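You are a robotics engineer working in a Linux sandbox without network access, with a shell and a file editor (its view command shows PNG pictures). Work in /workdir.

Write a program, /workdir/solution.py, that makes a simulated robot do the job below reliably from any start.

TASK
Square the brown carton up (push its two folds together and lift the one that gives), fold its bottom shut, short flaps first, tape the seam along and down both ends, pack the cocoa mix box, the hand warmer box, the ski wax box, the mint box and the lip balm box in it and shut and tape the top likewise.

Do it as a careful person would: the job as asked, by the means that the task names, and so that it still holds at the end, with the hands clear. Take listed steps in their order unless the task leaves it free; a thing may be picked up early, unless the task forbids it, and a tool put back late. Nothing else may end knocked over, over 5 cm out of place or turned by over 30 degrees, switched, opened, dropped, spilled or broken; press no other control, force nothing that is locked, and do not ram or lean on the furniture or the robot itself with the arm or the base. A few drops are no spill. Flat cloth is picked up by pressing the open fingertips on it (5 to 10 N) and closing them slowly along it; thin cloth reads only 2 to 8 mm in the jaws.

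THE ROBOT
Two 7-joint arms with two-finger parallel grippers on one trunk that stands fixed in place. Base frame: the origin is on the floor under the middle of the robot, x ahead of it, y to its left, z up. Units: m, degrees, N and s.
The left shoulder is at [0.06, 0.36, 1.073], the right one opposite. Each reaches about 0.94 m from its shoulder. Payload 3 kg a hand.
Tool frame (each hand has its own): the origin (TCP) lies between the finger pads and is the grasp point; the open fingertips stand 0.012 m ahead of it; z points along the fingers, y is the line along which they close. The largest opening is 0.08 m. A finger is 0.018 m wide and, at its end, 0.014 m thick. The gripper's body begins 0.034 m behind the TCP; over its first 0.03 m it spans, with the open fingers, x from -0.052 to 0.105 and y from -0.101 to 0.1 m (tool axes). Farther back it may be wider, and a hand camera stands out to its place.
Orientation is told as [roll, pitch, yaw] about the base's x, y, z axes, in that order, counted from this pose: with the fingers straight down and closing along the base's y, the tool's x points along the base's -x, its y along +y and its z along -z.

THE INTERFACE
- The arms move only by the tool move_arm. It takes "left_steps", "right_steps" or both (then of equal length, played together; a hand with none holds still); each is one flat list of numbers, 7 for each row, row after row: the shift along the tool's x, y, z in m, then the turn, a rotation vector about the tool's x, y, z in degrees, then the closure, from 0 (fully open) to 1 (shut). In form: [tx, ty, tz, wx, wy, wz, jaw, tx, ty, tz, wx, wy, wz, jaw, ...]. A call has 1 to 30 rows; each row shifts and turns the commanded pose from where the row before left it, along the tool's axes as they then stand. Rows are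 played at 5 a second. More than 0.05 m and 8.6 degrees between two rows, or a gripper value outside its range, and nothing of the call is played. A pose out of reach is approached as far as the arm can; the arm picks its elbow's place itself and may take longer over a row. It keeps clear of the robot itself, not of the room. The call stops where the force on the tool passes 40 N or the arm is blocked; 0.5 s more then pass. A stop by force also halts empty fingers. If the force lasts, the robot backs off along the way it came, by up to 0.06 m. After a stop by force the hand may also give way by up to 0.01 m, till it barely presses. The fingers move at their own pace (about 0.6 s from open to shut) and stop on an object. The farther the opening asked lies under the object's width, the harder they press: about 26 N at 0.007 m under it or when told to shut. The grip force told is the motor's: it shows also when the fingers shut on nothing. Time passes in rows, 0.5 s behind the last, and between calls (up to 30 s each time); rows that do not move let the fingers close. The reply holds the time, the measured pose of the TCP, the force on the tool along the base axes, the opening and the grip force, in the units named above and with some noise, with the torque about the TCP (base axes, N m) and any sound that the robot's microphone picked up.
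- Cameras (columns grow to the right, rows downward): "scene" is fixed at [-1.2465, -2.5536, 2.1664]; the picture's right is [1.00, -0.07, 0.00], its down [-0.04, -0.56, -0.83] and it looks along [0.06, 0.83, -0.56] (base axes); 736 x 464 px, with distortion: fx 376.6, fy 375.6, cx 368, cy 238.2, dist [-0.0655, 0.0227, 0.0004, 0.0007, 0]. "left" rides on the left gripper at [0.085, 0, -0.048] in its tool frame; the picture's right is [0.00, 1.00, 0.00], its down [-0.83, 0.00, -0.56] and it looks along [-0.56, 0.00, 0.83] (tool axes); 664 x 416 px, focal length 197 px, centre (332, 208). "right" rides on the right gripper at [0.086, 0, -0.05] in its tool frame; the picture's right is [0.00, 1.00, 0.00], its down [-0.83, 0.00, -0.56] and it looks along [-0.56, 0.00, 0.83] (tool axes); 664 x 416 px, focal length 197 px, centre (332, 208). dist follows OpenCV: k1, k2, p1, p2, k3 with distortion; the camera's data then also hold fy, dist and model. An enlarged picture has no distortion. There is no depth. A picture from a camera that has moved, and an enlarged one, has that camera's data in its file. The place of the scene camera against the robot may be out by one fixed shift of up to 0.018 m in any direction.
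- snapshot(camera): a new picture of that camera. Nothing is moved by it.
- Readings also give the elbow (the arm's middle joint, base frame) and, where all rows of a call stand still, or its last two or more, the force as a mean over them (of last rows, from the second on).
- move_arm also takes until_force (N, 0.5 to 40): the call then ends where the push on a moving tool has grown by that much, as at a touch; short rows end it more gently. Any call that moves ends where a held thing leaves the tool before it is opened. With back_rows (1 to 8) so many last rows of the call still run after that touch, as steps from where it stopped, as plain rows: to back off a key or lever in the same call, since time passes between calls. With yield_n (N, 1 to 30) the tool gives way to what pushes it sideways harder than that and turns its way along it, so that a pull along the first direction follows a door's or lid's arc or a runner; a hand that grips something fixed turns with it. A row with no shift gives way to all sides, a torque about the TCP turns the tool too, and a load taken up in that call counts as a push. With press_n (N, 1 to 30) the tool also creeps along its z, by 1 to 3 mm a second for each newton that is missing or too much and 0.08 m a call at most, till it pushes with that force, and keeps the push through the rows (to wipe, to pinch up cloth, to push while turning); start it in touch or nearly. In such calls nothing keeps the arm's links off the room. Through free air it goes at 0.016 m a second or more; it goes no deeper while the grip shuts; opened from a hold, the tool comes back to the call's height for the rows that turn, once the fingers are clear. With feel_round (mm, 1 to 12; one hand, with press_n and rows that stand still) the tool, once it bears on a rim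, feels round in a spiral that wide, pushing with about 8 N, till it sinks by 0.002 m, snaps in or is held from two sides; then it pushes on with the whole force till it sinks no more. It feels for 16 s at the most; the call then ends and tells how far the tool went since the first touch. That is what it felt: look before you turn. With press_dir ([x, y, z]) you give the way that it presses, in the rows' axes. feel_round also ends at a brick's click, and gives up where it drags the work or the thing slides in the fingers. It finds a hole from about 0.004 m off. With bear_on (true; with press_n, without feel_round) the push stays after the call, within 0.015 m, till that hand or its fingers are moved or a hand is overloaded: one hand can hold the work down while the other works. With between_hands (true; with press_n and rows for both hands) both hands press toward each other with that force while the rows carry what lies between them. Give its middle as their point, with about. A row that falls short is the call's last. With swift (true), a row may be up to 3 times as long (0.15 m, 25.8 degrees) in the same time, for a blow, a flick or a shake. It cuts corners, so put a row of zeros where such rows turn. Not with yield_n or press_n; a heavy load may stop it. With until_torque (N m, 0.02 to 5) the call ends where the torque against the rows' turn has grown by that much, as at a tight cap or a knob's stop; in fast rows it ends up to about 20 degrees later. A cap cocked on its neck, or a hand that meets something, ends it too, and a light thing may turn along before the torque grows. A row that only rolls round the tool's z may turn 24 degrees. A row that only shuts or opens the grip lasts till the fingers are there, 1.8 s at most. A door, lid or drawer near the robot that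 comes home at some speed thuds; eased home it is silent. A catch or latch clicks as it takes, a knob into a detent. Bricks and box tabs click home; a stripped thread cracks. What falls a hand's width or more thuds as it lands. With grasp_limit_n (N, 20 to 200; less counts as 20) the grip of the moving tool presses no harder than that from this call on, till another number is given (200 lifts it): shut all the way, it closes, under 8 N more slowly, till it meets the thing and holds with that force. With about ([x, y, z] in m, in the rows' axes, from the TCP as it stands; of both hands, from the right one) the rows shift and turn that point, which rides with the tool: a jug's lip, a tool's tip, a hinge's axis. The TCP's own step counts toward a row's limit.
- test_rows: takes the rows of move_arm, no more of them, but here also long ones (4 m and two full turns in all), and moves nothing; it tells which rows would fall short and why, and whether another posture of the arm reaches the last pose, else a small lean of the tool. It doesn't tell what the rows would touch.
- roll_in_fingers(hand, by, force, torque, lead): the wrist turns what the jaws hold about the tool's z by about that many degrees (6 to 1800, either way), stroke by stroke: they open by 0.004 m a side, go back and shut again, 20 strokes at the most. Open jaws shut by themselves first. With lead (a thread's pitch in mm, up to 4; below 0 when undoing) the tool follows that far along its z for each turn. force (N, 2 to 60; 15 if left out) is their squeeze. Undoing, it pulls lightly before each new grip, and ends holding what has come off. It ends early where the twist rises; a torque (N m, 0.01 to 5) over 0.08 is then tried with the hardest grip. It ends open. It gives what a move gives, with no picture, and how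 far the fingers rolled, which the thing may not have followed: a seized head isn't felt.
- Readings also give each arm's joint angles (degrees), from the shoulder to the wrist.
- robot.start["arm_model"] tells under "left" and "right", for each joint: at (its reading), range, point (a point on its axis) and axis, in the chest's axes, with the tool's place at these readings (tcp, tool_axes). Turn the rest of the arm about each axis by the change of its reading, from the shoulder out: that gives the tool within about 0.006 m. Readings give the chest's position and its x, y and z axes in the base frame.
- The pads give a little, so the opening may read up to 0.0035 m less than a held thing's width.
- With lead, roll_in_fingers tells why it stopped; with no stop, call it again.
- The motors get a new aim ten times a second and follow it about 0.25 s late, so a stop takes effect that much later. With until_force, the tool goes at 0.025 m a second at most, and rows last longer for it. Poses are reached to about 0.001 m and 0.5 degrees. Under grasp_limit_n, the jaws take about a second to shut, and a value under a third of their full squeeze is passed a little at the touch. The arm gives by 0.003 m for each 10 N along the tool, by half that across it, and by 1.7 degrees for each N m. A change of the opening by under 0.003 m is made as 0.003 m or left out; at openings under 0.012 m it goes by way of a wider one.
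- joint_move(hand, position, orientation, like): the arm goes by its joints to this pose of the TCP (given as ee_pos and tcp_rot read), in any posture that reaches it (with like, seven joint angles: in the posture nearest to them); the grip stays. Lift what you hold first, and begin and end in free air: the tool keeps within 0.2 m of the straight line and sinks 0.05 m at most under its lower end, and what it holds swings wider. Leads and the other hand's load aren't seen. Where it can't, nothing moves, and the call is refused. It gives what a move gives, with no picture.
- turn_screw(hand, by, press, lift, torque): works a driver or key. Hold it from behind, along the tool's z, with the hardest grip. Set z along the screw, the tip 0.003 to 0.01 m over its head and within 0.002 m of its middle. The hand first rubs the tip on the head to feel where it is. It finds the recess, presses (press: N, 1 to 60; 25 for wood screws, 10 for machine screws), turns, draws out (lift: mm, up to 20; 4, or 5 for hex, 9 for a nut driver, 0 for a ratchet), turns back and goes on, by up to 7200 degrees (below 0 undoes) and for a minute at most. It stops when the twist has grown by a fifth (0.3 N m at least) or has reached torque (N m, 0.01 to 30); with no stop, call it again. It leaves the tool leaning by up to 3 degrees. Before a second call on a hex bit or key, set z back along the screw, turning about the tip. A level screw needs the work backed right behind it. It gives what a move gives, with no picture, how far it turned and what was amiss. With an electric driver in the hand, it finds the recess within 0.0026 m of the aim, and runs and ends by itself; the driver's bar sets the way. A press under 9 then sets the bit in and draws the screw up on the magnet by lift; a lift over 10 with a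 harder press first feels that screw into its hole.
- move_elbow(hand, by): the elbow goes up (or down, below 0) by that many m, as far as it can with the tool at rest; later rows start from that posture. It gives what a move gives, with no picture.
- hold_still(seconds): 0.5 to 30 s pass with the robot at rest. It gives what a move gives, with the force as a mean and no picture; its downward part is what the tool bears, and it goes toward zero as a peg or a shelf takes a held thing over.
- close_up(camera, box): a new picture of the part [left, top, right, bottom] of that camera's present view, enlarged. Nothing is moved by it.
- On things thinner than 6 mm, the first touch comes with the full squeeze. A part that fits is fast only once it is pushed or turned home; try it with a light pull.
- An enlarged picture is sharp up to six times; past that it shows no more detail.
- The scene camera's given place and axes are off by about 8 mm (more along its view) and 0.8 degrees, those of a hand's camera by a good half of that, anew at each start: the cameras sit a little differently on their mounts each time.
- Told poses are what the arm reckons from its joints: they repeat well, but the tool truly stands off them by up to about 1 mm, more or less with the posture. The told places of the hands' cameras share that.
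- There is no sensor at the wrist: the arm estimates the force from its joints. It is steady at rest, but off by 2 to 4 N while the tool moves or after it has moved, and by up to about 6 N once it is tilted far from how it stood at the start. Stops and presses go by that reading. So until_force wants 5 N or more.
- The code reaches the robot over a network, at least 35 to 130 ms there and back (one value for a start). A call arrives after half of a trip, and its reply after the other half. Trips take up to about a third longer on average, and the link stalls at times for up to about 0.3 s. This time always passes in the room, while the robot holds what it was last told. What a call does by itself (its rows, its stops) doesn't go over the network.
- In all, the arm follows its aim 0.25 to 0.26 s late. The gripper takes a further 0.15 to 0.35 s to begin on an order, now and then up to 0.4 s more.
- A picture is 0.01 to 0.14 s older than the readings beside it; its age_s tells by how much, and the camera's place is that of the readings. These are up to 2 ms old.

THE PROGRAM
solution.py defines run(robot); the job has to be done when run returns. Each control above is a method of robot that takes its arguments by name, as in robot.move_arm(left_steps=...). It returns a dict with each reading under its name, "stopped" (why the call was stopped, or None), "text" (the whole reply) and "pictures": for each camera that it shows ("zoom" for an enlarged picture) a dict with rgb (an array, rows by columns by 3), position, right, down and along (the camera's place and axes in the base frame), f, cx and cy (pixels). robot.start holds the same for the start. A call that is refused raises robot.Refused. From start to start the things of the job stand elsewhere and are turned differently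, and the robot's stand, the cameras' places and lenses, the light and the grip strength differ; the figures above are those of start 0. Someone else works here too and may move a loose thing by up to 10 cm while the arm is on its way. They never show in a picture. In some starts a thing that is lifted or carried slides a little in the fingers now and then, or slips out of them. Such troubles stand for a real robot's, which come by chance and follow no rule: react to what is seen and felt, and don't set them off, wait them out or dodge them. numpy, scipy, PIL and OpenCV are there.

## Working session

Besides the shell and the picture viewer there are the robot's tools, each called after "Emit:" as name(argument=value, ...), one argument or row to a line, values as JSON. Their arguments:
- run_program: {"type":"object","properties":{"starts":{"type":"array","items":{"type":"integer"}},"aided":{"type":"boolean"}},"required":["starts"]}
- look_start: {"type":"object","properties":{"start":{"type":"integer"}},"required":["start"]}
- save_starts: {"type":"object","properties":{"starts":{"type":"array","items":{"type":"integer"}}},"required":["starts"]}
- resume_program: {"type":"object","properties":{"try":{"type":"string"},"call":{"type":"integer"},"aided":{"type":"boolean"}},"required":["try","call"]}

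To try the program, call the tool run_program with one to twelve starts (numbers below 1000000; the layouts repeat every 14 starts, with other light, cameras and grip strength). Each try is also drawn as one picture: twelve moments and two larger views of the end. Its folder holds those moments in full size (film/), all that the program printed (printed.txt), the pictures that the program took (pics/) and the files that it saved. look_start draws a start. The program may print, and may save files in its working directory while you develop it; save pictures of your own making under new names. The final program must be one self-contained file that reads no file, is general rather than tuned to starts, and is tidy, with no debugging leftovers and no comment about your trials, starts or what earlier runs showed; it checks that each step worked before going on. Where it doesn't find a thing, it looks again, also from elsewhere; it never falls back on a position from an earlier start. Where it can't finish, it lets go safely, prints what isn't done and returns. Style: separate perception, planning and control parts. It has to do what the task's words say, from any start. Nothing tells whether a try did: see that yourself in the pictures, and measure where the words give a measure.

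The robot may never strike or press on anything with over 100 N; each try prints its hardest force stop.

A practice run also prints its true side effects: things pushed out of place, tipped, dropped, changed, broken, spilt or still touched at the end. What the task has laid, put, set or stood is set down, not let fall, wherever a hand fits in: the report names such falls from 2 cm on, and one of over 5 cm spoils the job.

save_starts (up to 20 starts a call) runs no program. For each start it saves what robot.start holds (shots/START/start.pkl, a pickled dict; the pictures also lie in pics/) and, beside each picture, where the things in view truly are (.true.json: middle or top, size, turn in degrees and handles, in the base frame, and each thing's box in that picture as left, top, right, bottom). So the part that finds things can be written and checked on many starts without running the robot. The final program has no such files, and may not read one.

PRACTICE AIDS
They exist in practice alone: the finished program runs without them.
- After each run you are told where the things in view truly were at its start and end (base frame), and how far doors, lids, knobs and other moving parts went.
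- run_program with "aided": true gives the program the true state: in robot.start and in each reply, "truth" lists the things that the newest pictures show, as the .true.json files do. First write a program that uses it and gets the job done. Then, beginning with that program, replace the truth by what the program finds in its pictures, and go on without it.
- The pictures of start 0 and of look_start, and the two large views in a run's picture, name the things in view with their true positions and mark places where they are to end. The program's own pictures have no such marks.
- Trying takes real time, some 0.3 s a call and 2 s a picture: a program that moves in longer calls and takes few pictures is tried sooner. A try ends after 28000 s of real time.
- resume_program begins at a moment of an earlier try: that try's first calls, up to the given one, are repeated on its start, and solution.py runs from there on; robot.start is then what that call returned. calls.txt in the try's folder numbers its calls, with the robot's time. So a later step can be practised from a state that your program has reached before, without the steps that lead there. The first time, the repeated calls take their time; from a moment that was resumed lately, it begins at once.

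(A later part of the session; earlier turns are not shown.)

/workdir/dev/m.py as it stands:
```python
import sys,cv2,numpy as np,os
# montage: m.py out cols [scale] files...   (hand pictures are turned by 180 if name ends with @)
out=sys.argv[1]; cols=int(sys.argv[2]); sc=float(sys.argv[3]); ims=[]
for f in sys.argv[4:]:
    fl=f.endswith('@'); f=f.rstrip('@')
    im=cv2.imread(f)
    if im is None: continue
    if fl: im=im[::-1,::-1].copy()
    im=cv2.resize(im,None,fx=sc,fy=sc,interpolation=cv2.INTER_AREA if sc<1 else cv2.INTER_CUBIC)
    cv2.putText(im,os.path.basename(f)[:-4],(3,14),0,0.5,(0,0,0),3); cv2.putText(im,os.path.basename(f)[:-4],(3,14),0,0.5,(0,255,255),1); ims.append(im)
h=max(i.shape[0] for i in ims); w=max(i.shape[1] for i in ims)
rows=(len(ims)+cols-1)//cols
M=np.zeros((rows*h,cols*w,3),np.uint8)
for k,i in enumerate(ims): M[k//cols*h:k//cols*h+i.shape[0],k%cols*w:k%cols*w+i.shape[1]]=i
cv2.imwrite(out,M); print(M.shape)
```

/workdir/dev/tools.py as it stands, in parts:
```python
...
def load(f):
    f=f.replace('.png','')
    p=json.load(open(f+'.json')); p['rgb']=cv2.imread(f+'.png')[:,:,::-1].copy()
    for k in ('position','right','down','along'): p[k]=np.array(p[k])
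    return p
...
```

Emit:
run_program(
  starts=[6,9,1,3],
  aided=true,
)

```text
start 6: the program ran to its end; ended at 1332 s after 645 calls; force stops 0; side effects: ski wax box was let fall 2 cm into its place; picture: runs/051_start6/film.png
truly, at the start (base frame, m): cocoa mix box middle [0.863, 0.242, 0.758], turned 4.0 degrees; brown carton inside top [0.669, 0.093, 0.818], turned -106.0 degrees; hand warmer box middle [0.724, 0.287, 0.758], turned 5.0 degrees; ski wax box middle [0.594, 0.288, 0.754], turned 97.0 degrees; mint box middle [0.751, -0.291, 0.752], turned 48.0 degrees; lip balm box middle [0.892, -0.193, 0.751], turned -94.0 degrees; brown carton back wall middle [0.67, -0.064, 0.751], turned to 178.0 degrees (shut 90.0, open 0.0); brown carton back top flap middle [0.756, -0.088, 0.751], turned to 0.0 degrees (shut 90.0, open 0.0); brown carton back bottom flap middle [0.585, -0.039, 0.751], turned to 0.0 degrees (shut 90.0, open 0.0); brown carton left bottom flap middle [0.641, 0.138, 0.748], turned to 0.0 degrees (shut 90.0, open 0.0); brown carton front top flap middle [0.798, 0.056, 0.742], turned to 0.0 degrees (shut 90.0, open 0.0); red tape gun middle [0.711, -0.431, 0.769], turned 6.0 degrees; brown carton left wall middle [0.722, 0.114, 0.748], turned to 2.0 degrees (shut 90.0, open 0.0); brown carton front bottom flap middle [0.627, 0.105, 0.742], turned to 0.0 degrees (shut 90.0, open 0.0); brown carton left top flap middle [0.804, 0.09, 0.748], turned to 0.0 degrees (shut 90.0, open 0.0); leaflet middle [1.055, -0.1, 0.873], turned -92.0 degrees
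truly, at the end (base frame, m): brown carton middle [0.677, 0.011, 0.792], turned -15.0 degrees; brown carton back top flap middle [0.648, -0.101, 0.843], turned to 90.3 degrees (shut 90.0, open 0.0); brown carton front top flap middle [0.668, -0.026, 0.843], turned to 90.3 degrees (shut 90.0, open 0.0); brown carton left top flap middle [0.587, -0.044, 0.839], turned to 90.0 degrees (shut 90.0, open 0.0); brown carton back wall middle [0.638, -0.138, 0.792], turned to 90.2 degrees (shut 90.0, open 0.0); brown carton right top flap middle [0.729, -0.082, 0.839], turned to 90.0 degrees (shut 90.0, open 0.0); brown carton left wall middle [0.55, -0.035, 0.792], turned to 89.8 degrees (shut 90.0, open 0.0); red tape gun middle [0.708, -0.432, 0.769], turned 7.0 degrees
truly, parts that move: brown carton back wall turns from 90 (shut) to 0 (open) degrees: 178 at the start, 45 to 178 on the way, 90.2 at the end; brown carton back top flap turns from 90 (shut) to 0 (open) degrees: 0 at the start, -126.9 to 90.3 on the way, 90.3 at the end; brown carton back bottom flap turns from 90 (shut) to 0 (open) degrees: 0 at the start, -120.9 to 90.3 on the way, 90 at the end; brown carton left bottom flap turns from 90 (shut) to 0 (open) degrees: 0 at the start, 0 to 102 on the way, 89.7 at the end; brown carton front top flap turns from 90 (shut) to 0 (open) degrees: 0 at the start, -120.2 to 90.4 on the way, 90.3 at the end; brown carton left wall turns from 90 (shut) to 0 (open) degrees: 2 at the start, 2 to 135 on the way, 89.8 at the end; brown carton front bottom flap turns from 90 (shut) to 0 (open) degrees: 0 at the start, -125.8 to 90.4 on the way, 90 at the end; brown carton left top flap turns from 90 (shut) to 0 (open) degrees: 0 at the start, 0 to 101.1 on the way, 90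 at the end
Trying to tape the top: the tape has not gone on in one piece.
Trying to tape the top: the tape has not gone on in one piece.
Trying to tape the top: the tape has not gone on in one piece.
Trying to tape the top: the tape has not gone on in one piece.
Not done: tape the top.

start 9: the program ran to its end; ended at 624 s after 311 calls; force stops 0; side effects: none; picture: runs/051_start9/film.png
truly, at the start (base frame, m): cocoa mix box middle [0.899, 0.164, 0.758], turned 90.0 degrees; brown carton inside top [0.672, 0.02, 0.818], turned -93.0 degrees; hand warmer box middle [0.608, 0.223, 0.758], turned -82.0 degrees; ski wax box middle [0.784, 0.203, 0.754], turned -53.0 degrees; mint box middle [0.71, -0.298, 0.752], turned 3.0 degrees; lip balm box middle [0.838, -0.31, 0.751], turned 138.0 degrees; brown carton back bottom flap middle [0.62, -0.128, 0.751], turned to 0.0 degrees (shut 90.0, open 0.0); brown carton back wall middle [0.709, -0.133, 0.751], turned to 178.0 degrees (shut 90.0, open 0.0); brown carton left bottom flap middle [0.634, 0.057, 0.748], turned to 0.0 degrees (shut 90.0, open 0.0); brown carton front bottom flap middle [0.628, 0.022, 0.742], turned to 0.0 degrees (shut 90.0, open 0.0); brown carton back top flap middle [0.797, -0.137, 0.751], turned to 0.0 degrees (shut 90.0, open 0.0); brown carton left wall middle [0.719, 0.052, 0.748], turned to 2.0 degrees (shut 90.0, open 0.0); red tape gun middle [0.716, -0.469, 0.769], turned 11.0 degrees; brown carton left top flap middle [0.803, 0.048, 0.748], turned to 0.0 degrees (shut 90.0, open 0.0); brown carton front top flap middle [0.805, 0.012, 0.742], turned to 0.0 degrees (shut 90.0, open 0.0)
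truly, at the end (base frame, m): brown carton middle [0.68, 0.014, 0.792], turned -17.0 degrees; cocoa mix box middle [0.816, 0.325, 0.758], turned 175.0 degrees; hand warmer box middle [0.608, 0.223, 0.758], turned -82.0 degrees; ski wax box middle [0.79, 0.2, 0.754], turned 180.0 degrees; mint box middle [0.666, -0.35, 0.752], turned -90.0 degrees; lip balm box middle [0.838, -0.31, 0.751], turned 138.0 degrees; brown carton back top flap middle [0.631, -0.17, 0.853], turned to -74.3 degrees (shut 90.0, open 0.0); red tape gun middle [0.715, -0.469, 0.769], turned 11.0 degrees; brown carton front top flap middle [0.69, 0.049, 0.854], turned to -73.6 degrees (shut 90.0, open 0.0); brown carton left top flap middle [0.554, -0.029, 0.877], turned to 0.1 degrees (shut 90.0, open 0.0); brown carton back wall middle [0.642, -0.135, 0.792], turned to 92.2 degrees (shut 90.0, open 0.0); brown carton right top flap middle [0.768, -0.092, 0.877], turned to 0.0 degrees (shut 90.0, open 0.0); brown carton left wall middle [0.554, -0.029, 0.792], turned to 87.8 degrees (shut 90.0, open 0.0)
truly, parts that move: brown carton back bottom flap turns from 90 (shut) to 0 (open) degrees: 0 at the start, -127.6 to 90.3 on the way, 90.2 at the end; brown carton back wall turns from 90 (shut) to 0 (open) degrees: 178 at the start, 45 to 178 on the way, 92.2 at the end; brown carton left bottom flap turns from 90 (shut) to 0 (open) degrees: 0 at the start, 0 to 101 on the way, 89.8 at the end; brown carton front bottom flap turns from 90 (shut) to 0 (open) degrees: 0 at the start, -119.5 to 90.4 on the way, 90.2 at the end; brown carton back top flap turns from 90 (shut) to 0 (open) degrees: 0 at the start, -124.1 to 3.6 on the way, -74.3 at the end; brown carton left wall turns from 90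 (shut) to 0 (open) degrees: 2 at the start, 2 to 135 on the way, 87.8 at the end; brown carton left top flap turns from 90 (shut) to 0 (open) degrees: 0 at the start, 0 to 0.1 on the way, 0.1 at the end; brown carton front top flap turns from 90 (shut) to 0 (open) degrees: 0 at the start, -123 to 1.9 on the way, -73.6 at the end
Trying to pack the cocoa mix box: the left arm cannot reach a pose.
Trying to pack the cocoa mix box: the left arm cannot reach a pose.
Trying to pack the cocoa mix box: the left arm cannot reach a pose.
Trying to pack the cocoa mix box: the left arm cannot reach a pose.
Not done: pack the cocoa mix box; pack the hand warmer box; pack the ski wax box; pack the mint box; pack the lip balm box; fold the short top flaps; fold the long top flaps; tape the top.

start 1: the program ran to its end; ended at 268 s after 162 calls; force stops 0; side effects: none; picture: runs/051_start1/film.png
truly, at the start (base frame, m): cocoa mix box middle [0.849, 0.264, 0.758], turned -6.0 degrees; brown carton inside top [0.669, -0.079, 0.818], turned -101.0 degrees; hand warmer box middle [0.692, 0.3, 0.758], turned -97.0 degrees; ski wax box middle [0.732, 0.169, 0.754], turned -167.0 degrees; mint box middle [0.666, -0.411, 0.752], turned -19.0 degrees; lip balm box middle [0.867, -0.255, 0.751], turned 98.0 degrees; brown carton back bottom flap middle [0.597, -0.218, 0.751], turned to 0.0 degrees (shut 90.0, open 0.0); brown carton back wall middle [0.685, -0.234, 0.751], turned to 178.0 degrees (shut 90.0, open 0.0); brown carton back top flap middle [0.772, -0.251, 0.751], turned to 0.0 degrees (shut 90.0, open 0.0); brown carton front bottom flap middle [0.625, -0.07, 0.742], turned to 0.0 degrees (shut 90.0, open 0.0); brown carton left bottom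 flap middle [0.636, -0.037, 0.748], turned to 0.0 degrees (shut 90.0, open 0.0); brown carton left wall middle [0.719, -0.052, 0.748], turned to 2.0 degrees (shut 90.0, open 0.0); brown carton front top flap middle [0.8, -0.103, 0.742], turned to 0.0 degrees (shut 90.0, open 0.0); brown carton left top flap middle [0.803, -0.068, 0.748], turned to 0.0 degrees (shut 90.0, open 0.0); red tape gun middle [0.8, -0.545, 0.769], turned 3.0 degrees
truly, at the end (base frame, m): brown carton middle [0.704, 0.013, 0.866], turned 166.0 degrees; cocoa mix box middle [0.849, 0.264, 0.758], turned -6.0 degrees; brown carton inside top [0.685, -0.062, 0.911], turned 166.0 degrees; hand warmer box middle [0.692, 0.3, 0.758], turned -97.0 degrees; ski wax box middle [0.741, 0.176, 0.754], turned -120.0 degrees; mint box middle [0.666, -0.45, 0.752], turned 180.0 degrees; lip balm box middle [0.765, -0.425, 0.751], turned 77.0 degrees; brown carton back bottom flap middle [0.657, -0.172, 0.929], turned to -72.6 degrees (shut 90.0, open 0.0); brown carton front bottom flap middle [0.713, 0.048, 0.928], turned to -74.2 degrees (shut 90.0, open 0.0); brown carton right bottom flap middle [0.584, -0.036, 0.951], turned to 12.0 degrees (shut 90.0, open 0.0); brown carton back wall middle [0.666, -0.136, 0.866], turned to 90.2 degrees (shut 90.0, open 0.0); brown carton right wall middle [0.577, -0.035, 0.866], turned to 89.8 degrees (shut 90.0, open 0.0); red tape gun middle [0.8, -0.545, 0.769], turned 3.0 degrees; brown carton left bottom flap middle [0.785, -0.087, 0.95], turned to 13.4 degrees (shut 90.0, open 0.0); brown carton back top flap middle [0.666, -0.136, 0.778], turned to 0.5 degrees (shut 90.0, open 0.0); brown carton front top flap middle [0.704, 0.012, 0.778], turned to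 0.6 degrees (shut 90.0, open 0.0)
truly, parts that move: brown carton back bottom flap turns from 90 (shut) to 0 (open) degrees: 0 at the start, -121.5 to 0 on the way, -72.6 at the end; brown carton back wall turns from 90 (shut) to 0 (open) degrees: 178 at the start, 45 to 178 on the way, 90.2 at the end; brown carton back top flap turns from 90 (shut) to 0 (open) degrees: 0 at the start, 0 to 1.1 on the way, 0.5 at the end; brown carton front bottom flap turns from 90 (shut) to 0 (open) degrees: 0 at the start, -124.1 to 0 on the way, -74.2 at the end; brown carton left bottom flap turns from 90 (shut) to 0 (open) degrees: 0 at the start, 0 to 33.7 on the way, 13.4 at the end; brown carton left wall turns from 90 (shut) to 0 (open) degrees: 2 at the start, 2 to 135 on the way, 89.8 at the end; brown carton front top flap turns from 90 (shut) to 0 (open) degrees: 0 at the start, 0 to 0.7 on the way, 0.6 at the end; brown carton left top flap turns from 90 (shut) to 0 (open) degrees: 0 at the start, 0 to 0 on the way, 0 at the end
Trying to fold the short bottom flaps: the left arm cannot reach a pose.
Trying to fold the short bottom flaps: the right arm cannot reach a pose.
Trying to fold the short bottom flaps: the right arm cannot reach a pose.
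Trying to fold the short bottom flaps: the right arm cannot reach a pose.
Not done: fold the short bottom flaps; fold the long bottom flaps; tape the bottom; tip the carton on its end; stand the carton upright; make room for packing; spread the long top flaps; pack the cocoa mix box; pack the hand warmer box; pack the ski wax box; pack the mint box; pack the lip balm box; fold the short top flaps; fold the long top flaps; tape the top.

start 3: the program ran to its end; ended at 884 s after 445 calls; force stops 0; side effects: none; picture: runs/051_start3/film.png
truly, at the start (base frame, m): brown carton middle [0.679, 0.067, 0.742], turned -81.0 degrees; cocoa mix box middle [0.898, 0.119, 0.758], turned 177.0 degrees; brown carton inside top [0.635, 0.06, 0.818], turned -81.0 degrees; hand warmer box middle [0.858, 0.254, 0.758], turned 3.0 degrees; ski wax box middle [0.712, 0.27, 0.754], turned 112.0 degrees; mint box middle [0.772, -0.265, 0.752], turned 131.0 degrees; lip balm box middle [0.588, -0.274, 0.751], turned -33.0 degrees; brown carton back bottom flap middle [0.615, -0.095, 0.751], turned to 0.0 degrees (shut 90.0, open 0.0); brown carton back wall middle [0.703, -0.081, 0.751], turned to 178.0 degrees (shut 90.0, open 0.0); brown carton left bottom flap middle [0.59, 0.088, 0.748], turned to 0.0 degrees (shut 90.0, open 0.0); brown carton left wall middle [0.673, 0.102, 0.748], turned to 2.0 degrees (shut 90.0, open 0.0); brown carton front bottom flap middle [0.591, 0.053, 0.742], turned to 0.0 degrees (shut 90.0, open 0.0); brown carton back top flap middle [0.791, -0.066, 0.751], turned to 0.0 degrees (shut 90.0, open 0.0); red tape gun middle [0.743, -0.401, 0.769], turned 2.0 degrees; brown carton left top flap middle [0.757, 0.116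, 0.748], turned to 0.0 degrees (shut 90.0, open 0.0); brown carton front top flap middle [0.767, 0.082, 0.742], turned to 0.0 degrees (shut 90.0, open 0.0)
truly, at the end (base frame, m): brown carton middle [0.682, 0.015, 0.866], turned 167.0 degrees; cocoa mix box middle [0.898, 0.119, 0.758], turned 177.0 degrees; brown carton inside top [0.665, -0.06, 0.911], turned 167.0 degrees; hand warmer box middle [0.858, 0.254, 0.758], turned 3.0 degrees; ski wax box middle [0.712, 0.27, 0.754], turned 112.0 degrees; mint box middle [0.665, -0.5, 0.752], turned -120.0 degrees; lip balm box middle [0.591, -0.275, 0.751], turned -89.0 degrees; red tape gun middle [0.739, -0.403, 0.769], turned 2.0 degrees; brown carton back wall middle [0.641, -0.133, 0.866], turned to 92.4 degrees (shut 90.0, open 0.0); brown carton back bottom flap middle [0.65, -0.096, 0.917], turned to 90.2 degrees (shut 90.0, open 0.0); brown carton front bottom flap middle [0.674, -0.022, 0.917], turned to 90.3 degrees (shut 90.0, open 0.0); brown carton right bottom flap middle [0.59, -0.044, 0.913], turned to 89.9 degrees (shut 90.0, open 0.0); brown carton right wall middle [0.553, -0.033, 0.866], turned to 87.6 degrees (shut 90.0, open 0.0); brown carton left bottom flap middle [0.734, -0.075, 0.913], turned to 89.9 degrees (shut 90.0, open 0.0); brown carton back top flap middle [0.641, -0.132, 0.778], turned to 1.4 degrees (shut 90.0, open 0.0); brown carton front top flap middle [0.682, 0.014, 0.778], turned to 1.1 degrees (shut 90.0, open 0.0)
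truly, parts that move: brown carton back bottom flap turns from 90 (shut) to 0 (open) degrees: 0 at the start, -123.4 to 90.3 on the way, 90.2 at the end; brown carton back wall turns from 90 (shut) to 0 (open) degrees: 178 at the start, 45 to 178 on the way, 92.4 at the end; brown carton left bottom flap turns from 90 (shut) to 0 (open) degrees: 0 at the start, 0 to 100 on the way, 89.9 at the end; brown carton left wall turns from 90 (shut) to 0 (open) degrees: 2 at the start, 2 to 135 on the way, 87.6 at the end; brown carton front bottom flap turns from 90 (shut) to 0 (open) degrees: 0 at the start, -121.5 to 90.4 on the way, 90.3 at the end; brown carton back top flap turns from 90 (shut) to 0 (open) degrees: 0 at the start, -2.2 to 3.9 on the way, 1.4 at the end; brown carton left top flap turns from 90 (shut) to 0 (open) degrees: 0 at the start, 0 to 0 on the way, 0 at the end; brown carton front top flap turns from 90 (shut) to 0 (open) degrees: 0 at the start, -1.1 to 1.6 on the way, 1.1 at the end
Trying to tape the bottom: the tape has not gone on in one piece.
Trying to tape the bottom: the tape has not gone on in one piece.
Trying to tape the bottom: the tape has not gone on in one piece.
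Trying to tape the bottom: the tape has not gone on in one piece.
Not done: tape the bottom; tip the carton on its end; stand the carton upright; make room for packing; spread the long top flaps; pack the cocoa mix box; pack the hand warmer box; pack the ski wax box; pack the mint box; pack the lip balm box; fold the short top flaps; fold the long top flaps; tape the top.
```

```bash
cd /workdir; for s in 6 9 1 3; do tail -1 runs/051_start$s/log.txt; done; echo; grep -n "lay_strip\|TROUBLE\|== tape\|see held: tape" runs/051_start6/log.txt | grep -v "press" | awk '{ $2=$2; print }' | cut -c1-230 | sed -n 1,52p
```

```text
END call 645 t 1331.4 real 1723 cpu 31
END call 311 t 624.3 real 661 cpu 24
END call 162 t 267.6 real 274 cpu 12
END call 445 t 883.8 real 1086 cpu 16

113:== tape the bottom (call 118, t 271.1)
130: 136 t303.9 lay_strip>travel r[744,-323,1184]F[-1,0,-5]w22 [690,15,866]166/90
131: 137 t306.3 lay_strip>guide r[892,-103,1162]F[0,0,-5]w22 [690,15,866]166/90
132: see held: tape gun[819,-96,996] yaw165.5 tilt90 moved[1,-1,0] [0,0,0]
133: 139 t310.0 lay_strip>guide r[878,-100,1025]F[-2,0,-4]w22 [690,15,866]166/90
143: 149 t323.8 lay_strip>guide r[860,-97,1035]F[4,-1,-6]w22 [690,15,866]166/90 heard: rip
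144: 150 t330.3 lay_strip>guide r[787,-77,1117]F[-2,1,-4]w22 [690,15,866]166/90 heard: rip
152: 158 t344.2 lay_strip>guide r[690,-51,1110]F[-1,0,4]w22 [690,15,866]166/90 heard: rip, rip, rip
153: 159 t346.0 tape>lay_strip l[589,-38,972]F[-6,0,0]w55 [690,16,866]166/90
154: 160 t349.7 tape>lay_strip l[688,4,948]F[-2,0,1]w0 [690,15,866]166/90
155: 161 t351.3 tape>lay_strip l[688,4,935]F[-4,-1,18]w0 [690,15,866]166/90
156: 162 t357.9 lay_strip>guide r[493,-1,1088]F[-1,2,0]w22 [690,15,866]166/90 heard: rip, rip, rip, rip
157: 163 t361.8 lay_strip>guide r[412,20,1020]F[-1,0,-5]w22 [690,15,866]166/90
162: 168 t370.1 lay_strip>guide r[420,18,973]F[-5,1,-4]w22 [691,15,866]166/90 heard: rip
163: 169 t372.0 lay_strip>guide r[480,3,1025]F[-10,2,0]w22 [692,15,866]166/90 heard: snap
164: 170 t375.4 lay_strip>guide r[448,12,1153]F[-2,1,-5]w22 [692,15,866]166/90
165: 171 t379.5 lay_strip>guide r[746,-324,1186]F[-1,1,-4]w22 [692,15,866]166/90
166: 172 t381.5 tape>lay_strip l[696,33,1014]F[-2,-3,0]w0 [691,17,866]166/90
168: see held: tape gun[856,-465,817] yaw5.9 tilt1 moved[0,2,-3] [0,1,0]
335:== tape the top (call 341, t 736.7)
352: 359 t770.2 lay_strip>travel r[718,-328,1114]F[-1,0,-5]w22 [674,11,792]-16/90
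353: 360 t772.5 lay_strip>guide r[871,-112,1091]F[-2,1,-4]w22 [674,11,792]-16/90
354: see held: tape gun[798,-103,925] yaw164.2 tilt90 moved[0,-1,-1] [0,0,0]
355: 362 t776.2 lay_strip>guide r[857,-110,953]F[-1,0,-5]w22 [674,11,792]-16/90
363: 370 t787.3 lay_strip>guide r[842,-106,964]F[2,-1,-4]w22 [674,11,792]-16/90 heard: rip, snap, rip
364: 371 t793.8 lay_strip>guide r[770,-85,1044]F[-1,0,-4]w22 [674,11,792]-16/90 heard: rip
365: 372 t794.6 lay_strip>guide r[766,-84,1045]F[0,0,-4]w22 [674,11,792]-16/90
373: 380 t808.5 lay_strip>guide r[668,-56,1037]F[0,0,2]w22 [674,11,792]-16/90 heard: rip, rip, rip
374: 381 t810.4 tape>lay_strip l[572,-41,899]F[-3,-1,0]w55 [674,11,792]-16/90
375: 382 t814.2 tape>lay_strip l[671,0,876]F[-1,-2,0]w0 [674,11,792]-16/90
376: 383 t815.7 tape>lay_strip l[671,-1,861]F[-6,-1,16]w0 [674,11,792]-16/90
377: 384 t822.3 lay_strip>guide r[472,0,1014]F[0,0,0]w22 [674,11,792]-16/90 heard: rip, rip, rip, rip
378: 385 t826.3 lay_strip>guide r[392,23,945]F[0,1,-4]w22 [674,11,792]-16/90
383: 390 t834.5 lay_strip>guide r[399,21,899]F[-5,0,-4]w22 [675,10,792]-16/90 heard: rip, snap, rip
384: 391 t836.4 lay_strip>guide r[460,4,951]F[-6,2,-5]w22 [675,10,792]-16/90 heard: snap
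385: 392 t840.0 lay_strip>guide r[428,13,1080]F[-2,2,-4]w22 [675,10,792]-16/90
386: 393 t844.1 lay_strip>guide r[719,-330,1115]F[-1,2,-5]w22 [675,10,792]-16/90
387: 394 t846.1 tape>lay_strip l[679,28,940]F[-1,-2,-1]w0 [674,11,792]-15/90
389: see held: tape gun[856,-465,817] yaw6.4 tilt1 moved[0,1,-2] [0,1,0]
401:TROUBLE tape the top the tape has not gone on in one piece
408:== tape the top (call 417, t 884.4)
425: 435 t917.6 lay_strip>travel r[717,-329,1114]F[-2,1,-5]w22 [675,11,792]-15/90
426: 436 t920.0 lay_strip>guide r[868,-111,1094]F[-1,0,-4]w22 [675,11,792]-15/90
427: see held: tape gun[796,-103,926] yaw164.2 tilt90 moved[1,-2,-1] [0,0,0]
428: 438 t923.7 lay_strip>guide r[856,-108,956]F[0,0,-4]w22 [675,11,792]-15/90
436: 446 t934.8 lay_strip>guide r[841,-105,967]F[5,-2,-6]w22 [675,11,792]-15/90 heard: snap, rip
437: 447 t941.3 lay_strip>guide r[767,-84,1046]F[0,0,-3]w22 [675,11,792]-15/90 heard: rip
438: 448 t942.1 lay_strip>guide r[764,-83,1047]F[0,2,-4]w22 [675,11,792]-15/90
446: 456 t955.9 lay_strip>guide r[666,-56,1038]F[-1,0,4]w22 [675,11,792]-15/90 heard: rip, rip, rip
447: 457 t957.6 tape>lay_strip l[572,-40,901]F[-2,-3,-2]w55 [675,11,792]-15/90
448: 458 t961.4 tape>lay_strip l[673,0,878]F[0,-2,-1]w0 [675,11,792]-15/90
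449: 459 t962.9 tape>lay_strip l[672,0,862]F[-4,-1,12]w0 [675,11,792]-15/90
```

```bash
cd /workdir; f() { awk -v a=$2 -v b=$3 '$1>=a && $1<=b && $2 ~ /^t/' runs/051_start$1/log.txt | sed 's/lay_strip>//; s/w22.*\/90//' | cut -c1-110; }; f 6 139 150; f 6 163 169; echo; f 6 362 371; f 6 385 391; echo; grep "guide.*heard" runs/051_start6/log.txt | tail -20 | sed 's/lay_strip>//; s/w22.*\/90//' | grep snap; echo start3;  grep "guide.*heard" runs/051_start3/log.txt | sed 's/lay_strip>//; s/w22.*\/90//' | head -16
```

```text
  139 t310.0 guide r[878,-100,1025]F[-2,0,-4]
  140 t311.3 press r[877,-99,1025]F[-1,1,-5]
  141 t312.7 press r[874,-100,1025]F[0,1,-4]
  142 t314.0 press r[872,-99,1025]F[0,1,-4]
  143 t315.4 press r[871,-98,1025]F[0,0,-4]
  144 t316.8 press r[869,-97,1025]F[-2,0,-5]
  145 t318.1 press r[866,-97,1025]F[-1,0,-4]
  146 t319.5 press r[865,-97,1025]F[-1,0,-4]
  147 t320.8 press r[864,-97,1025]F[2,0,-5]
  148 t322.2 press r[863,-97,1025]F[4,-1,-4]
  149 t323.8 guide r[860,-97,1035]F[4,-1,-6] heard: rip
  150 t330.3 guide r[787,-77,1117]F[-2,1,-4] heard: rip
  163 t361.8 guide r[412,20,1020]F[-1,0,-5]
  164 t363.2 press r[414,19,1020]F[-2,1,-4]
  165 t364.6 press r[416,19,1019]F[-5,2,-4]
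  166 t365.9 press r[417,19,1019]F[-7,3,-5] heard: rip
  167 t367.3 press r[418,19,1019]F[-8,2,-4]
  168 t370.1 guide r[420,18,973]F[-5,1,-4] heard: rip
  169 t372.0 guide r[480,3,1025]F[-10,2,0] heard: snap

  362 t776.2 guide r[857,-110,953]F[-1,0,-5]
  363 t777.5 press r[855,-109,954]F[-1,1,-5]
  364 t778.9 press r[853,-109,954]F[1,0,-4]
  365 t780.3 press r[851,-108,954]F[0,0,-6]
  366 t781.6 press r[849,-108,954]F[0,1,-5]
  367 t783.0 press r[847,-107,954]F[-1,0,-3]
  368 t784.4 press r[845,-106,954]F[1,-1,-2]
  369 t785.7 press r[844,-106,954]F[3,-1,-2]
  370 t787.3 guide r[842,-106,964]F[2,-1,-4] heard: rip, snap, rip
  371 t793.8 guide r[770,-85,1044]F[-1,0,-4] heard: rip
  385 t826.3 guide r[392,23,945]F[0,1,-4]
  386 t827.6 press r[394,22,945]F[-1,1,-4]
  387 t829.0 press r[396,21,946]F[-2,1,-4]
  388 t830.4 press r[397,21,945]F[-4,2,-3]
  389 t831.7 press r[398,21,945]F[-7,2,-3] heard: rip
  390 t834.5 guide r[399,21,899]F[-5,0,-4] heard: rip, snap, rip
  391 t836.4 guide r[460,4,951]F[-6,2,-5] heard: snap

  390 t834.5 guide r[399,21,899]F[-5,0,-4] heard: rip, snap, rip
  391 t836.4 guide r[460,4,951]F[-6,2,-5] heard: snap
  446 t934.8 guide r[841,-105,967]F[5,-2,-6] heard: snap, rip
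  467 t983.0 guide r[399,20,897]F[-5,2,-5] heard: rip, snap, rip
  468 t985.0 guide r[460,2,951]F[-9,3,-1] heard: rip, snap
  522 t1082.3 guide r[844,-102,963]F[4,-1,-5] heard: snap, rip
  543 t1130.7 guide r[401,16,893]F[-5,2,-4] heard: rip, snap, rip
  544 t1132.7 guide r[461,1,947]F[-12,4,0] heard: rip, snap
  599 t1233.3 guide r[846,-102,964]F[2,1,-6] heard: rip, snap, rip
  618 t1281.0 guide r[402,19,897]F[-6,3,-4] heard: rip, snap, rip
  619 t1283.0 guide r[462,3,950]F[-7,2,-2] heard: rip, snap
start3
  150 t332.1 guide r[670,-54,1114]F[3,1,4] heard: rip, rip, rip
  154 t346.1 guide r[472,-1,1091]F[3,1,-2] heard: rip, rip, rip, rip
  164 t364.9 guide r[466,2,1029]F[-5,4,0]w23 l wall88 [679,11,866]165/90 heard: snap
  225 t472.9 guide r[770,-78,1120]F[1,2,-2] heard: rip
  233 t486.4 guide r[668,-51,1114]F[1,0,5] heard: rip, rip
  237 t500.2 guide r[469,1,1089]F[1,1,0] heard: rip, rip, rip, rip
  245 t516.3 guide r[460,4,1025]F[-2,2,-3]w23 l wall88 [680,12,866]165/90 heard: snap
  305 t624.3 guide r[778,-79,1116]F[2,3,-4] heard: rip
  313 t637.8 guide r[671,-52,1113]F[2,1,5] heard: rip, rip
  317 t651.6 guide r[474,0,1090]F[2,2,-1] heard: rip, rip, rip, rip
  329 t678.8 guide r[727,-324,1188]F[0,1,-4] heard: snap
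  399 t799.1 guide r[675,-51,1114]F[1,0,5] heard: rip, rip, rip
  403 t813.2 guide r[476,-1,1090]F[2,2,3] heard: rip, rip, rip, rip
  415 t839.6 guide r[734,-325,1190]F[-1,2,-4] heard: snap
```

```bash
cd /workdir; grep -n "Job\|== tape\|travel" runs/051_start6/log.txt | sed -n '/== tape the top/,+12p' | head -14 | cut -c1-100; ls runs/051_start6/s*.png | tr '\n' ' ' | sed 's/runs.051_start6.//g'
```

```text
335:== tape the top (call 341, t 736.7)
336:  342 t739.1 park>travel r[560,-400,1080]F[-1,0,0]w80 bT38 fT39 lT86 rT86 [674,11,792]-16/90
337:  343 t741.4 approach>travel l[580,-43,959]F[-3,-1,-2]w80 bT38 fT39 lT86 rT86 [674,11,792]-16/90
341:  347 t748.9 tape>travel r[561,-282,1090]F[1,0,1]w80  [674,11,792]-16/90
343:  350 t752.5 approach>travel r[676,-454,837]F[0,0,0]w47  [674,11,792]-16/90
352:  359 t770.2 lay_strip>travel r[718,-328,1114]F[-1,0,-5]w22  [674,11,792]-16/90
388:  395 t851.1 put_gun_back>travel r[675,-452,810]F[0,0,-4]w22  [674,11,792]-15/90
395:  402 t862.0 search>travel l[605,114,1090]F[0,-3,-1]w80 r[562,-222,1090]F[0,-1,0]w80  [674,11,79
397:  405 t864.2 park>travel l[560,280,1081]F[-1,-2,0]w80  [674,11,792]-15/90
398:  406 t870.2 exp_tape>travel r[751,-91,921]F[-1,0,0]w80  [674,11,792]-15/90
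399:  408 t876.1 park>travel r[561,-400,1079]F[0,-1,-2]w80  [674,11,792]-15/90
400:  409 t879.0 exp_tape>travel l[520,-25,921]F[-2,-1,0]w80  [674,11,792]-15/90
405:  413 t884.4 search>travel l[608,115,1089]F[0,-2,0]w80 r[562,-222,1090]F[1,-1,0]w80  [674,11,792
408:== tape the top (call 417, t 884.4)
s002.png s003.png s005.png s006.png s008.png s009.png s011.png s012.png s019.png s024.png s026.png s033.png s037.png s039.png s046.png s050.png s052.png s053.png s064.png s065.png s067.png s068.png s078.png s079.png s081.png s082.png s089.png s090.png s092.png s093.png s100.png s101.png s104.png s117.png s118.png s121.png s125.png s126.png s128.png s138.png s174.png s179.png s181.png s182.png s185.png s188.png s190.png s191.png s201.png s202.png s204.png s205.png s215.png s216.png s218.png s219.png s226.png s227.png s230.png s238.png s239.png s245.png s247.png s254.png s255.png s261.png s263.png s271.png s272.png s278.png s281.png s289.png s290.png s296.png s298.png s305.png s306.png s312.png s315.png s316.png s323.png s324.png s327.png s340.png s341.png s344.png s348.png s349.png s351.png s361.png s396.png s401.png s403.png s404.png s407.png s410.png s414.png s415.png s416.png s417.png s420.png s424.png s425.png s427.png s437.png s473.png s478.png s480.png s481.png s484.png s487.png s491.png s492.png s493.png s494.png s497.png s501.png s502.png s504.png s514.png s549.png s554.png s556.png s557.png s560.png s563.png s567.png s568.png s569.png s570.png s573.png s577.png s578.png s580.png s590.png s624.png s629.png s631.png s632.png s635.png s638.png s642.png s643.png s644.png s645.png 
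```

```bash
cd /workdir; r=runs/051_start6; python3 dev/m.py v/a.png 2 1 $r/s185.png $r/s188.png $r/s407.png $r/s410.png; awk -v a=127 -v b=164 '$1>=a && $1<=b && $2 ~ /^t/ || /see held/' runs/051_start3/log.txt | sed 's/lay_strip>//; s/w2[23].*\/90//' | cut -c1-110 | head -46
```

```text
(832, 1328, 3)
   see held: mint box[665,-500,793] yaw-120.2 tilt0  moved[0,0,0] [0,0,0]
   see held: lip balm box[590,-275,791] yaw-89.7 tilt0  moved[0,0,-1] [0,0,0]
  127 t287.3 take_gun>take_hold r[707,-420,807]F[0,0,-3]
  128 t288.4 exp_tape>tape l[582,-42,933]F[-3,2,24]w54 bT2 [678,11,866]165/90
  129 t293.3 travel r[721,-328,1187]F[0,1,-5]
  130 t295.7 guide r[872,-111,1165]F[1,1,-3]
   see held: tape gun[800,-100,996] yaw159.1 tilt89  moved[3,-1,-3] [0,1,0]
  132 t299.4 guide r[860,-106,1030]F[2,2,-3]
  133 t300.8 press r[858,-105,1030]F[2,3,-4]
  134 t302.2 press r[856,-105,1030]F[1,2,-4]
  135 t303.6 press r[854,-104,1030]F[1,2,-4]
  136 t305.0 press r[852,-103,1030]F[1,0,-4]
  137 t306.4 press r[850,-103,1031]F[1,0,-4]
  138 t307.8 press r[849,-103,1030]F[2,-1,-4]
  139 t309.2 press r[847,-102,1030]F[4,0,-5]
  140 t310.7 guide r[844,-101,1040]F[4,0,-4]
  141 t317.3 guide r[772,-82,1120]F[0,2,-8]
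  142 t318.1 guide r[768,-81,1122]F[0,1,-6]
  143 t319.5 press r[767,-81,1120]F[0,1,-6]
  144 t320.9 press r[768,-81,1119]F[0,1,-5]
  145 t322.3 press r[768,-80,1118]F[0,1,-5]
  146 t323.7 press r[768,-81,1116]F[0,1,-3]
  147 t325.1 press r[768,-81,1115]F[0,1,-3]
  148 t326.5 press r[768,-81,1114]F[0,1,-1]
  149 t327.9 press r[768,-81,1114]F[0,1,4] heard: rip
  150 t332.1 guide r[670,-54,1114]F[3,1,4] heard: rip, rip, rip
  151 t333.9 tape>lay_strip l[573,-39,973]F[-2,-1,2]w55 l wall88 [678,11,866]165/90
  152 t337.9 tape>lay_strip l[672,0,949]F[-2,1,0]w0 l wall88 [678,12,866]165/90
  153 t339.5 tape>lay_strip l[672,0,935]F[-6,3,15]w0 l wall88 [678,11,866]165/90
  154 t346.1 guide r[472,-1,1091]F[3,1,-2] heard: rip, rip, rip, rip
  155 t350.3 guide r[392,22,1022]F[0,1,-4]
  156 t351.7 press r[394,21,1021]F[0,1,-4]
  157 t353.1 press r[395,21,1022]F[0,2,-4]
  158 t354.5 press r[397,20,1022]F[-2,2,-3]
  159 t355.9 press r[399,20,1022]F[-3,2,-3]
  160 t357.3 press r[401,20,1021]F[-3,3,-3]
  161 t358.7 press r[402,19,1022]F[-3,3,-4]
  162 t360.1 press r[404,19,1022]F[-3,3,-4]
  163 t362.9 guide r[405,17,976]F[0,2,-4]
  164 t364.9 guide r[466,2,1029]F[-5,4,0] heard: snap
   see held: tape gun[884,-447,818] yaw1.9 tilt1  moved[0,0,0] [0,0,0]
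   see held: tape gun[801,-94,997] yaw159.7 tilt89  moved[1,0,-4] [0,1,0]
   see held: tape gun[884,-448,820] yaw2.1 tilt0  moved[1,0,1] [0,0,0]
   see held: tape gun[802,-94,997] yaw159.8 tilt89  moved[1,0,-4] [0,1,0]
   see held: tape gun[884,-449,818] yaw2.3 tilt1  moved[2,0,0] [0,0,0]
   see held: tape gun[806,-93,999] yaw159.9 tilt89  moved[1,-1,-3] [0,1,0]
```

View /workdir/v/a.png

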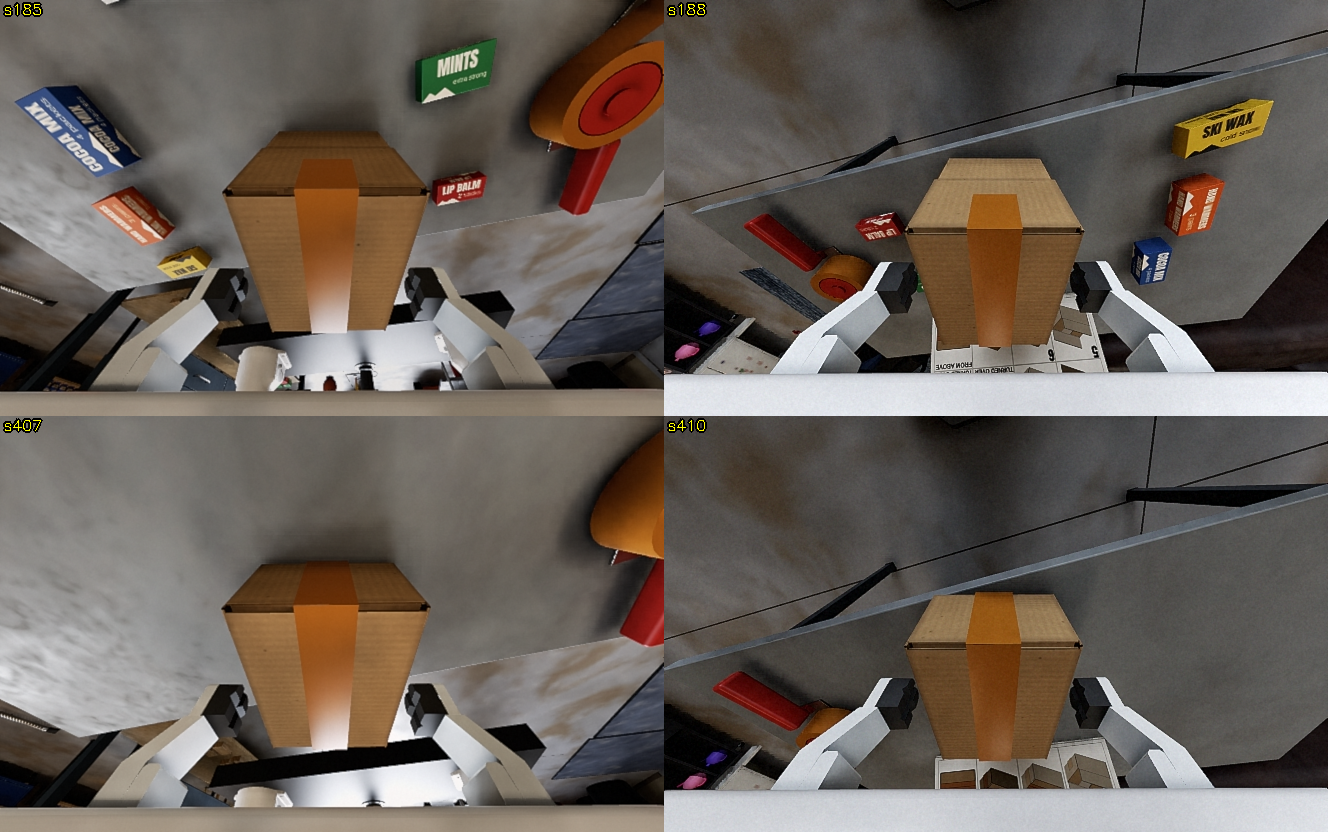

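```bash
cd /workdir; ls v | head -60 | tr '\n' ' '; grep -l "close_up" runs/*/calls.txt | tr '\n' ' '; grep "guide.*heard\|tape.*heard" runs/046_start5/log.txt | cut -c1-160 | head -20
```

```text
a.png b.png lay.png starts0.png starts12.png starts4.png starts8.png runs/003_start1/calls.txt runs/004_start3/calls.txt runs/005_start7/calls.txt runs/006_start5/calls.txt runs/007_start5/calls.txt runs/008_start5/calls.txt runs/009_start5/calls.txt runs/010_start5/calls.txt runs/011_start3/calls.txt runs/011_start5/calls.txt runs/012_start5/calls.txt runs/013_start5/calls.txt runs/014_start5/calls.txt runs/015_start5/calls.txt runs/016_start2/calls.txt runs/016_start3/calls.txt runs/016_start5/calls.txt runs/017_start5/calls.txt runs/018_start5/calls.txt runs/019_start5/calls.txt runs/020_start5/calls.txt runs/021_start5/calls.txt runs/022_start5/calls.txt runs/023_start5/calls.txt runs/024_start5/calls.txt runs/025_start5/calls.txt runs/026_start5/calls.txt runs/027_start5/calls.txt runs/028_start5/calls.txt runs/029_start5/calls.txt runs/030_start5/calls.txt runs/031_start5/calls.txt runs/032_start5/calls.txt runs/033_start5/calls.txt runs/034_start5/calls.txt runs/035_start5/calls.txt runs/036_start5/calls.txt runs/037_start5/calls.txt runs/038_start5/calls.txt runs/039_start5/calls.txt runs/040_start5/calls.txt runs/041_start5/calls.txt runs/042_start5/calls.txt runs/048_start5/calls.txt runs/049_start5/calls.txt   139 t316.6 tape>guide r[678,-56,1114]F[2,-2,0]w22 bB90 bT1 fB90 lB90 rB90 [686,8,866]166/90 heard: rip, rip
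  143 t329.4 tape>guide r[487,-8,1092]F[2,-2,0]w22 bB90 fB90 l wall90 lB90 rB90 [686,8,866]166/90 heard: rip, rip, rip, rip
  144 t336.0 tape>guide r[417,9,994]F[-4,0,-6]w22 bB90 fB90 l wall90 lB90 rB90 [686,8,866]166/90 heard: rip, rip
  146 t340.3 tape>guide r[470,-4,1033]F[-2,-3,-6]w22 bB90 fB90 l wall90 lB90 rB90 [686,8,866]166/90 heard: snap
  329 t720.5 tape>guide r[843,-94,976]F[5,-3,-6]w22 bB90 bT90 fT90 l wall90 lB90 lT90 [681,16,792]-15/90 heard: rip
  331 t731.9 tape>guide r[671,-48,1044]F[2,-2,-4]w22 bB90 bT90 fT90 l wall90 lB90 lT90 [681,16,792]-15/90 heard: snap
  332 t733.6 tape l[579,-36,899]F[-4,0,-2]w56 bB90 bT88 fT88 l wall90 lB90 lT90 [681,16,792]-15/90 heard: rip
  335 t744.7 tape>guide r[480,4,1022]F[2,-3,-2]w22 bB90 bT89 fT89 l wall90 lB90 lT90 [681,16,792]-15/90 heard: rip, rip, rip, rip
  336 t751.2 tape>guide r[410,24,924]F[-2,-1,-6]w22 bB90 bT89 fT89 l wall90 lB90 lT90 [681,16,792]-15/90 heard: rip, rip
  338 t755.5 tape>guide r[464,9,964]F[-2,-1,-6]w22 bB90 bT89 fT89 l wall90 lB90 lT90 [681,16,792]-15/90 heard: snap, rip, snap, rip, snap
```

```bash
cd /workdir; ls runs/003_start1/pics runs/004_start3/pics runs/005_start7/pics | head -40 | tr '\n' ' '; python3 - <<'E'
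import sys; sys.path.insert(0,'dev')
import pickle,cv2,numpy as np
D=pickle.load(open('runs/050_start6/dev.pkl','rb')); s=next(s for s in D['shots'] if s['call']==19); p=s['pic']
im=cv2.imread('runs/050_start6/s019.png'); im=im[::-1,::-1]; cv2.imwrite('v/a.png',cv2.resize(im[100:300,170:540],None,fx=3,fy=3,interpolation=cv2.INTER_CUBIC))
im2=cv2.imread('runs/050_start9/s019.png')[::-1,::-1]; a=cv2.imread('v/a.png'); b=cv2.resize(im2[90:250,250:620],None,fx=3,fy=3,interpolation=cv2.INTER_CUBIC); cv2.imwrite('v/a.png',np.vstack([a,b]))
E
```

```text
ls: cannot access 'runs/003_start1/pics': No such file or directory
ls: cannot access 'runs/004_start3/pics': No such file or directory
ls: cannot access 'runs/005_start7/pics': No such file or directory
```

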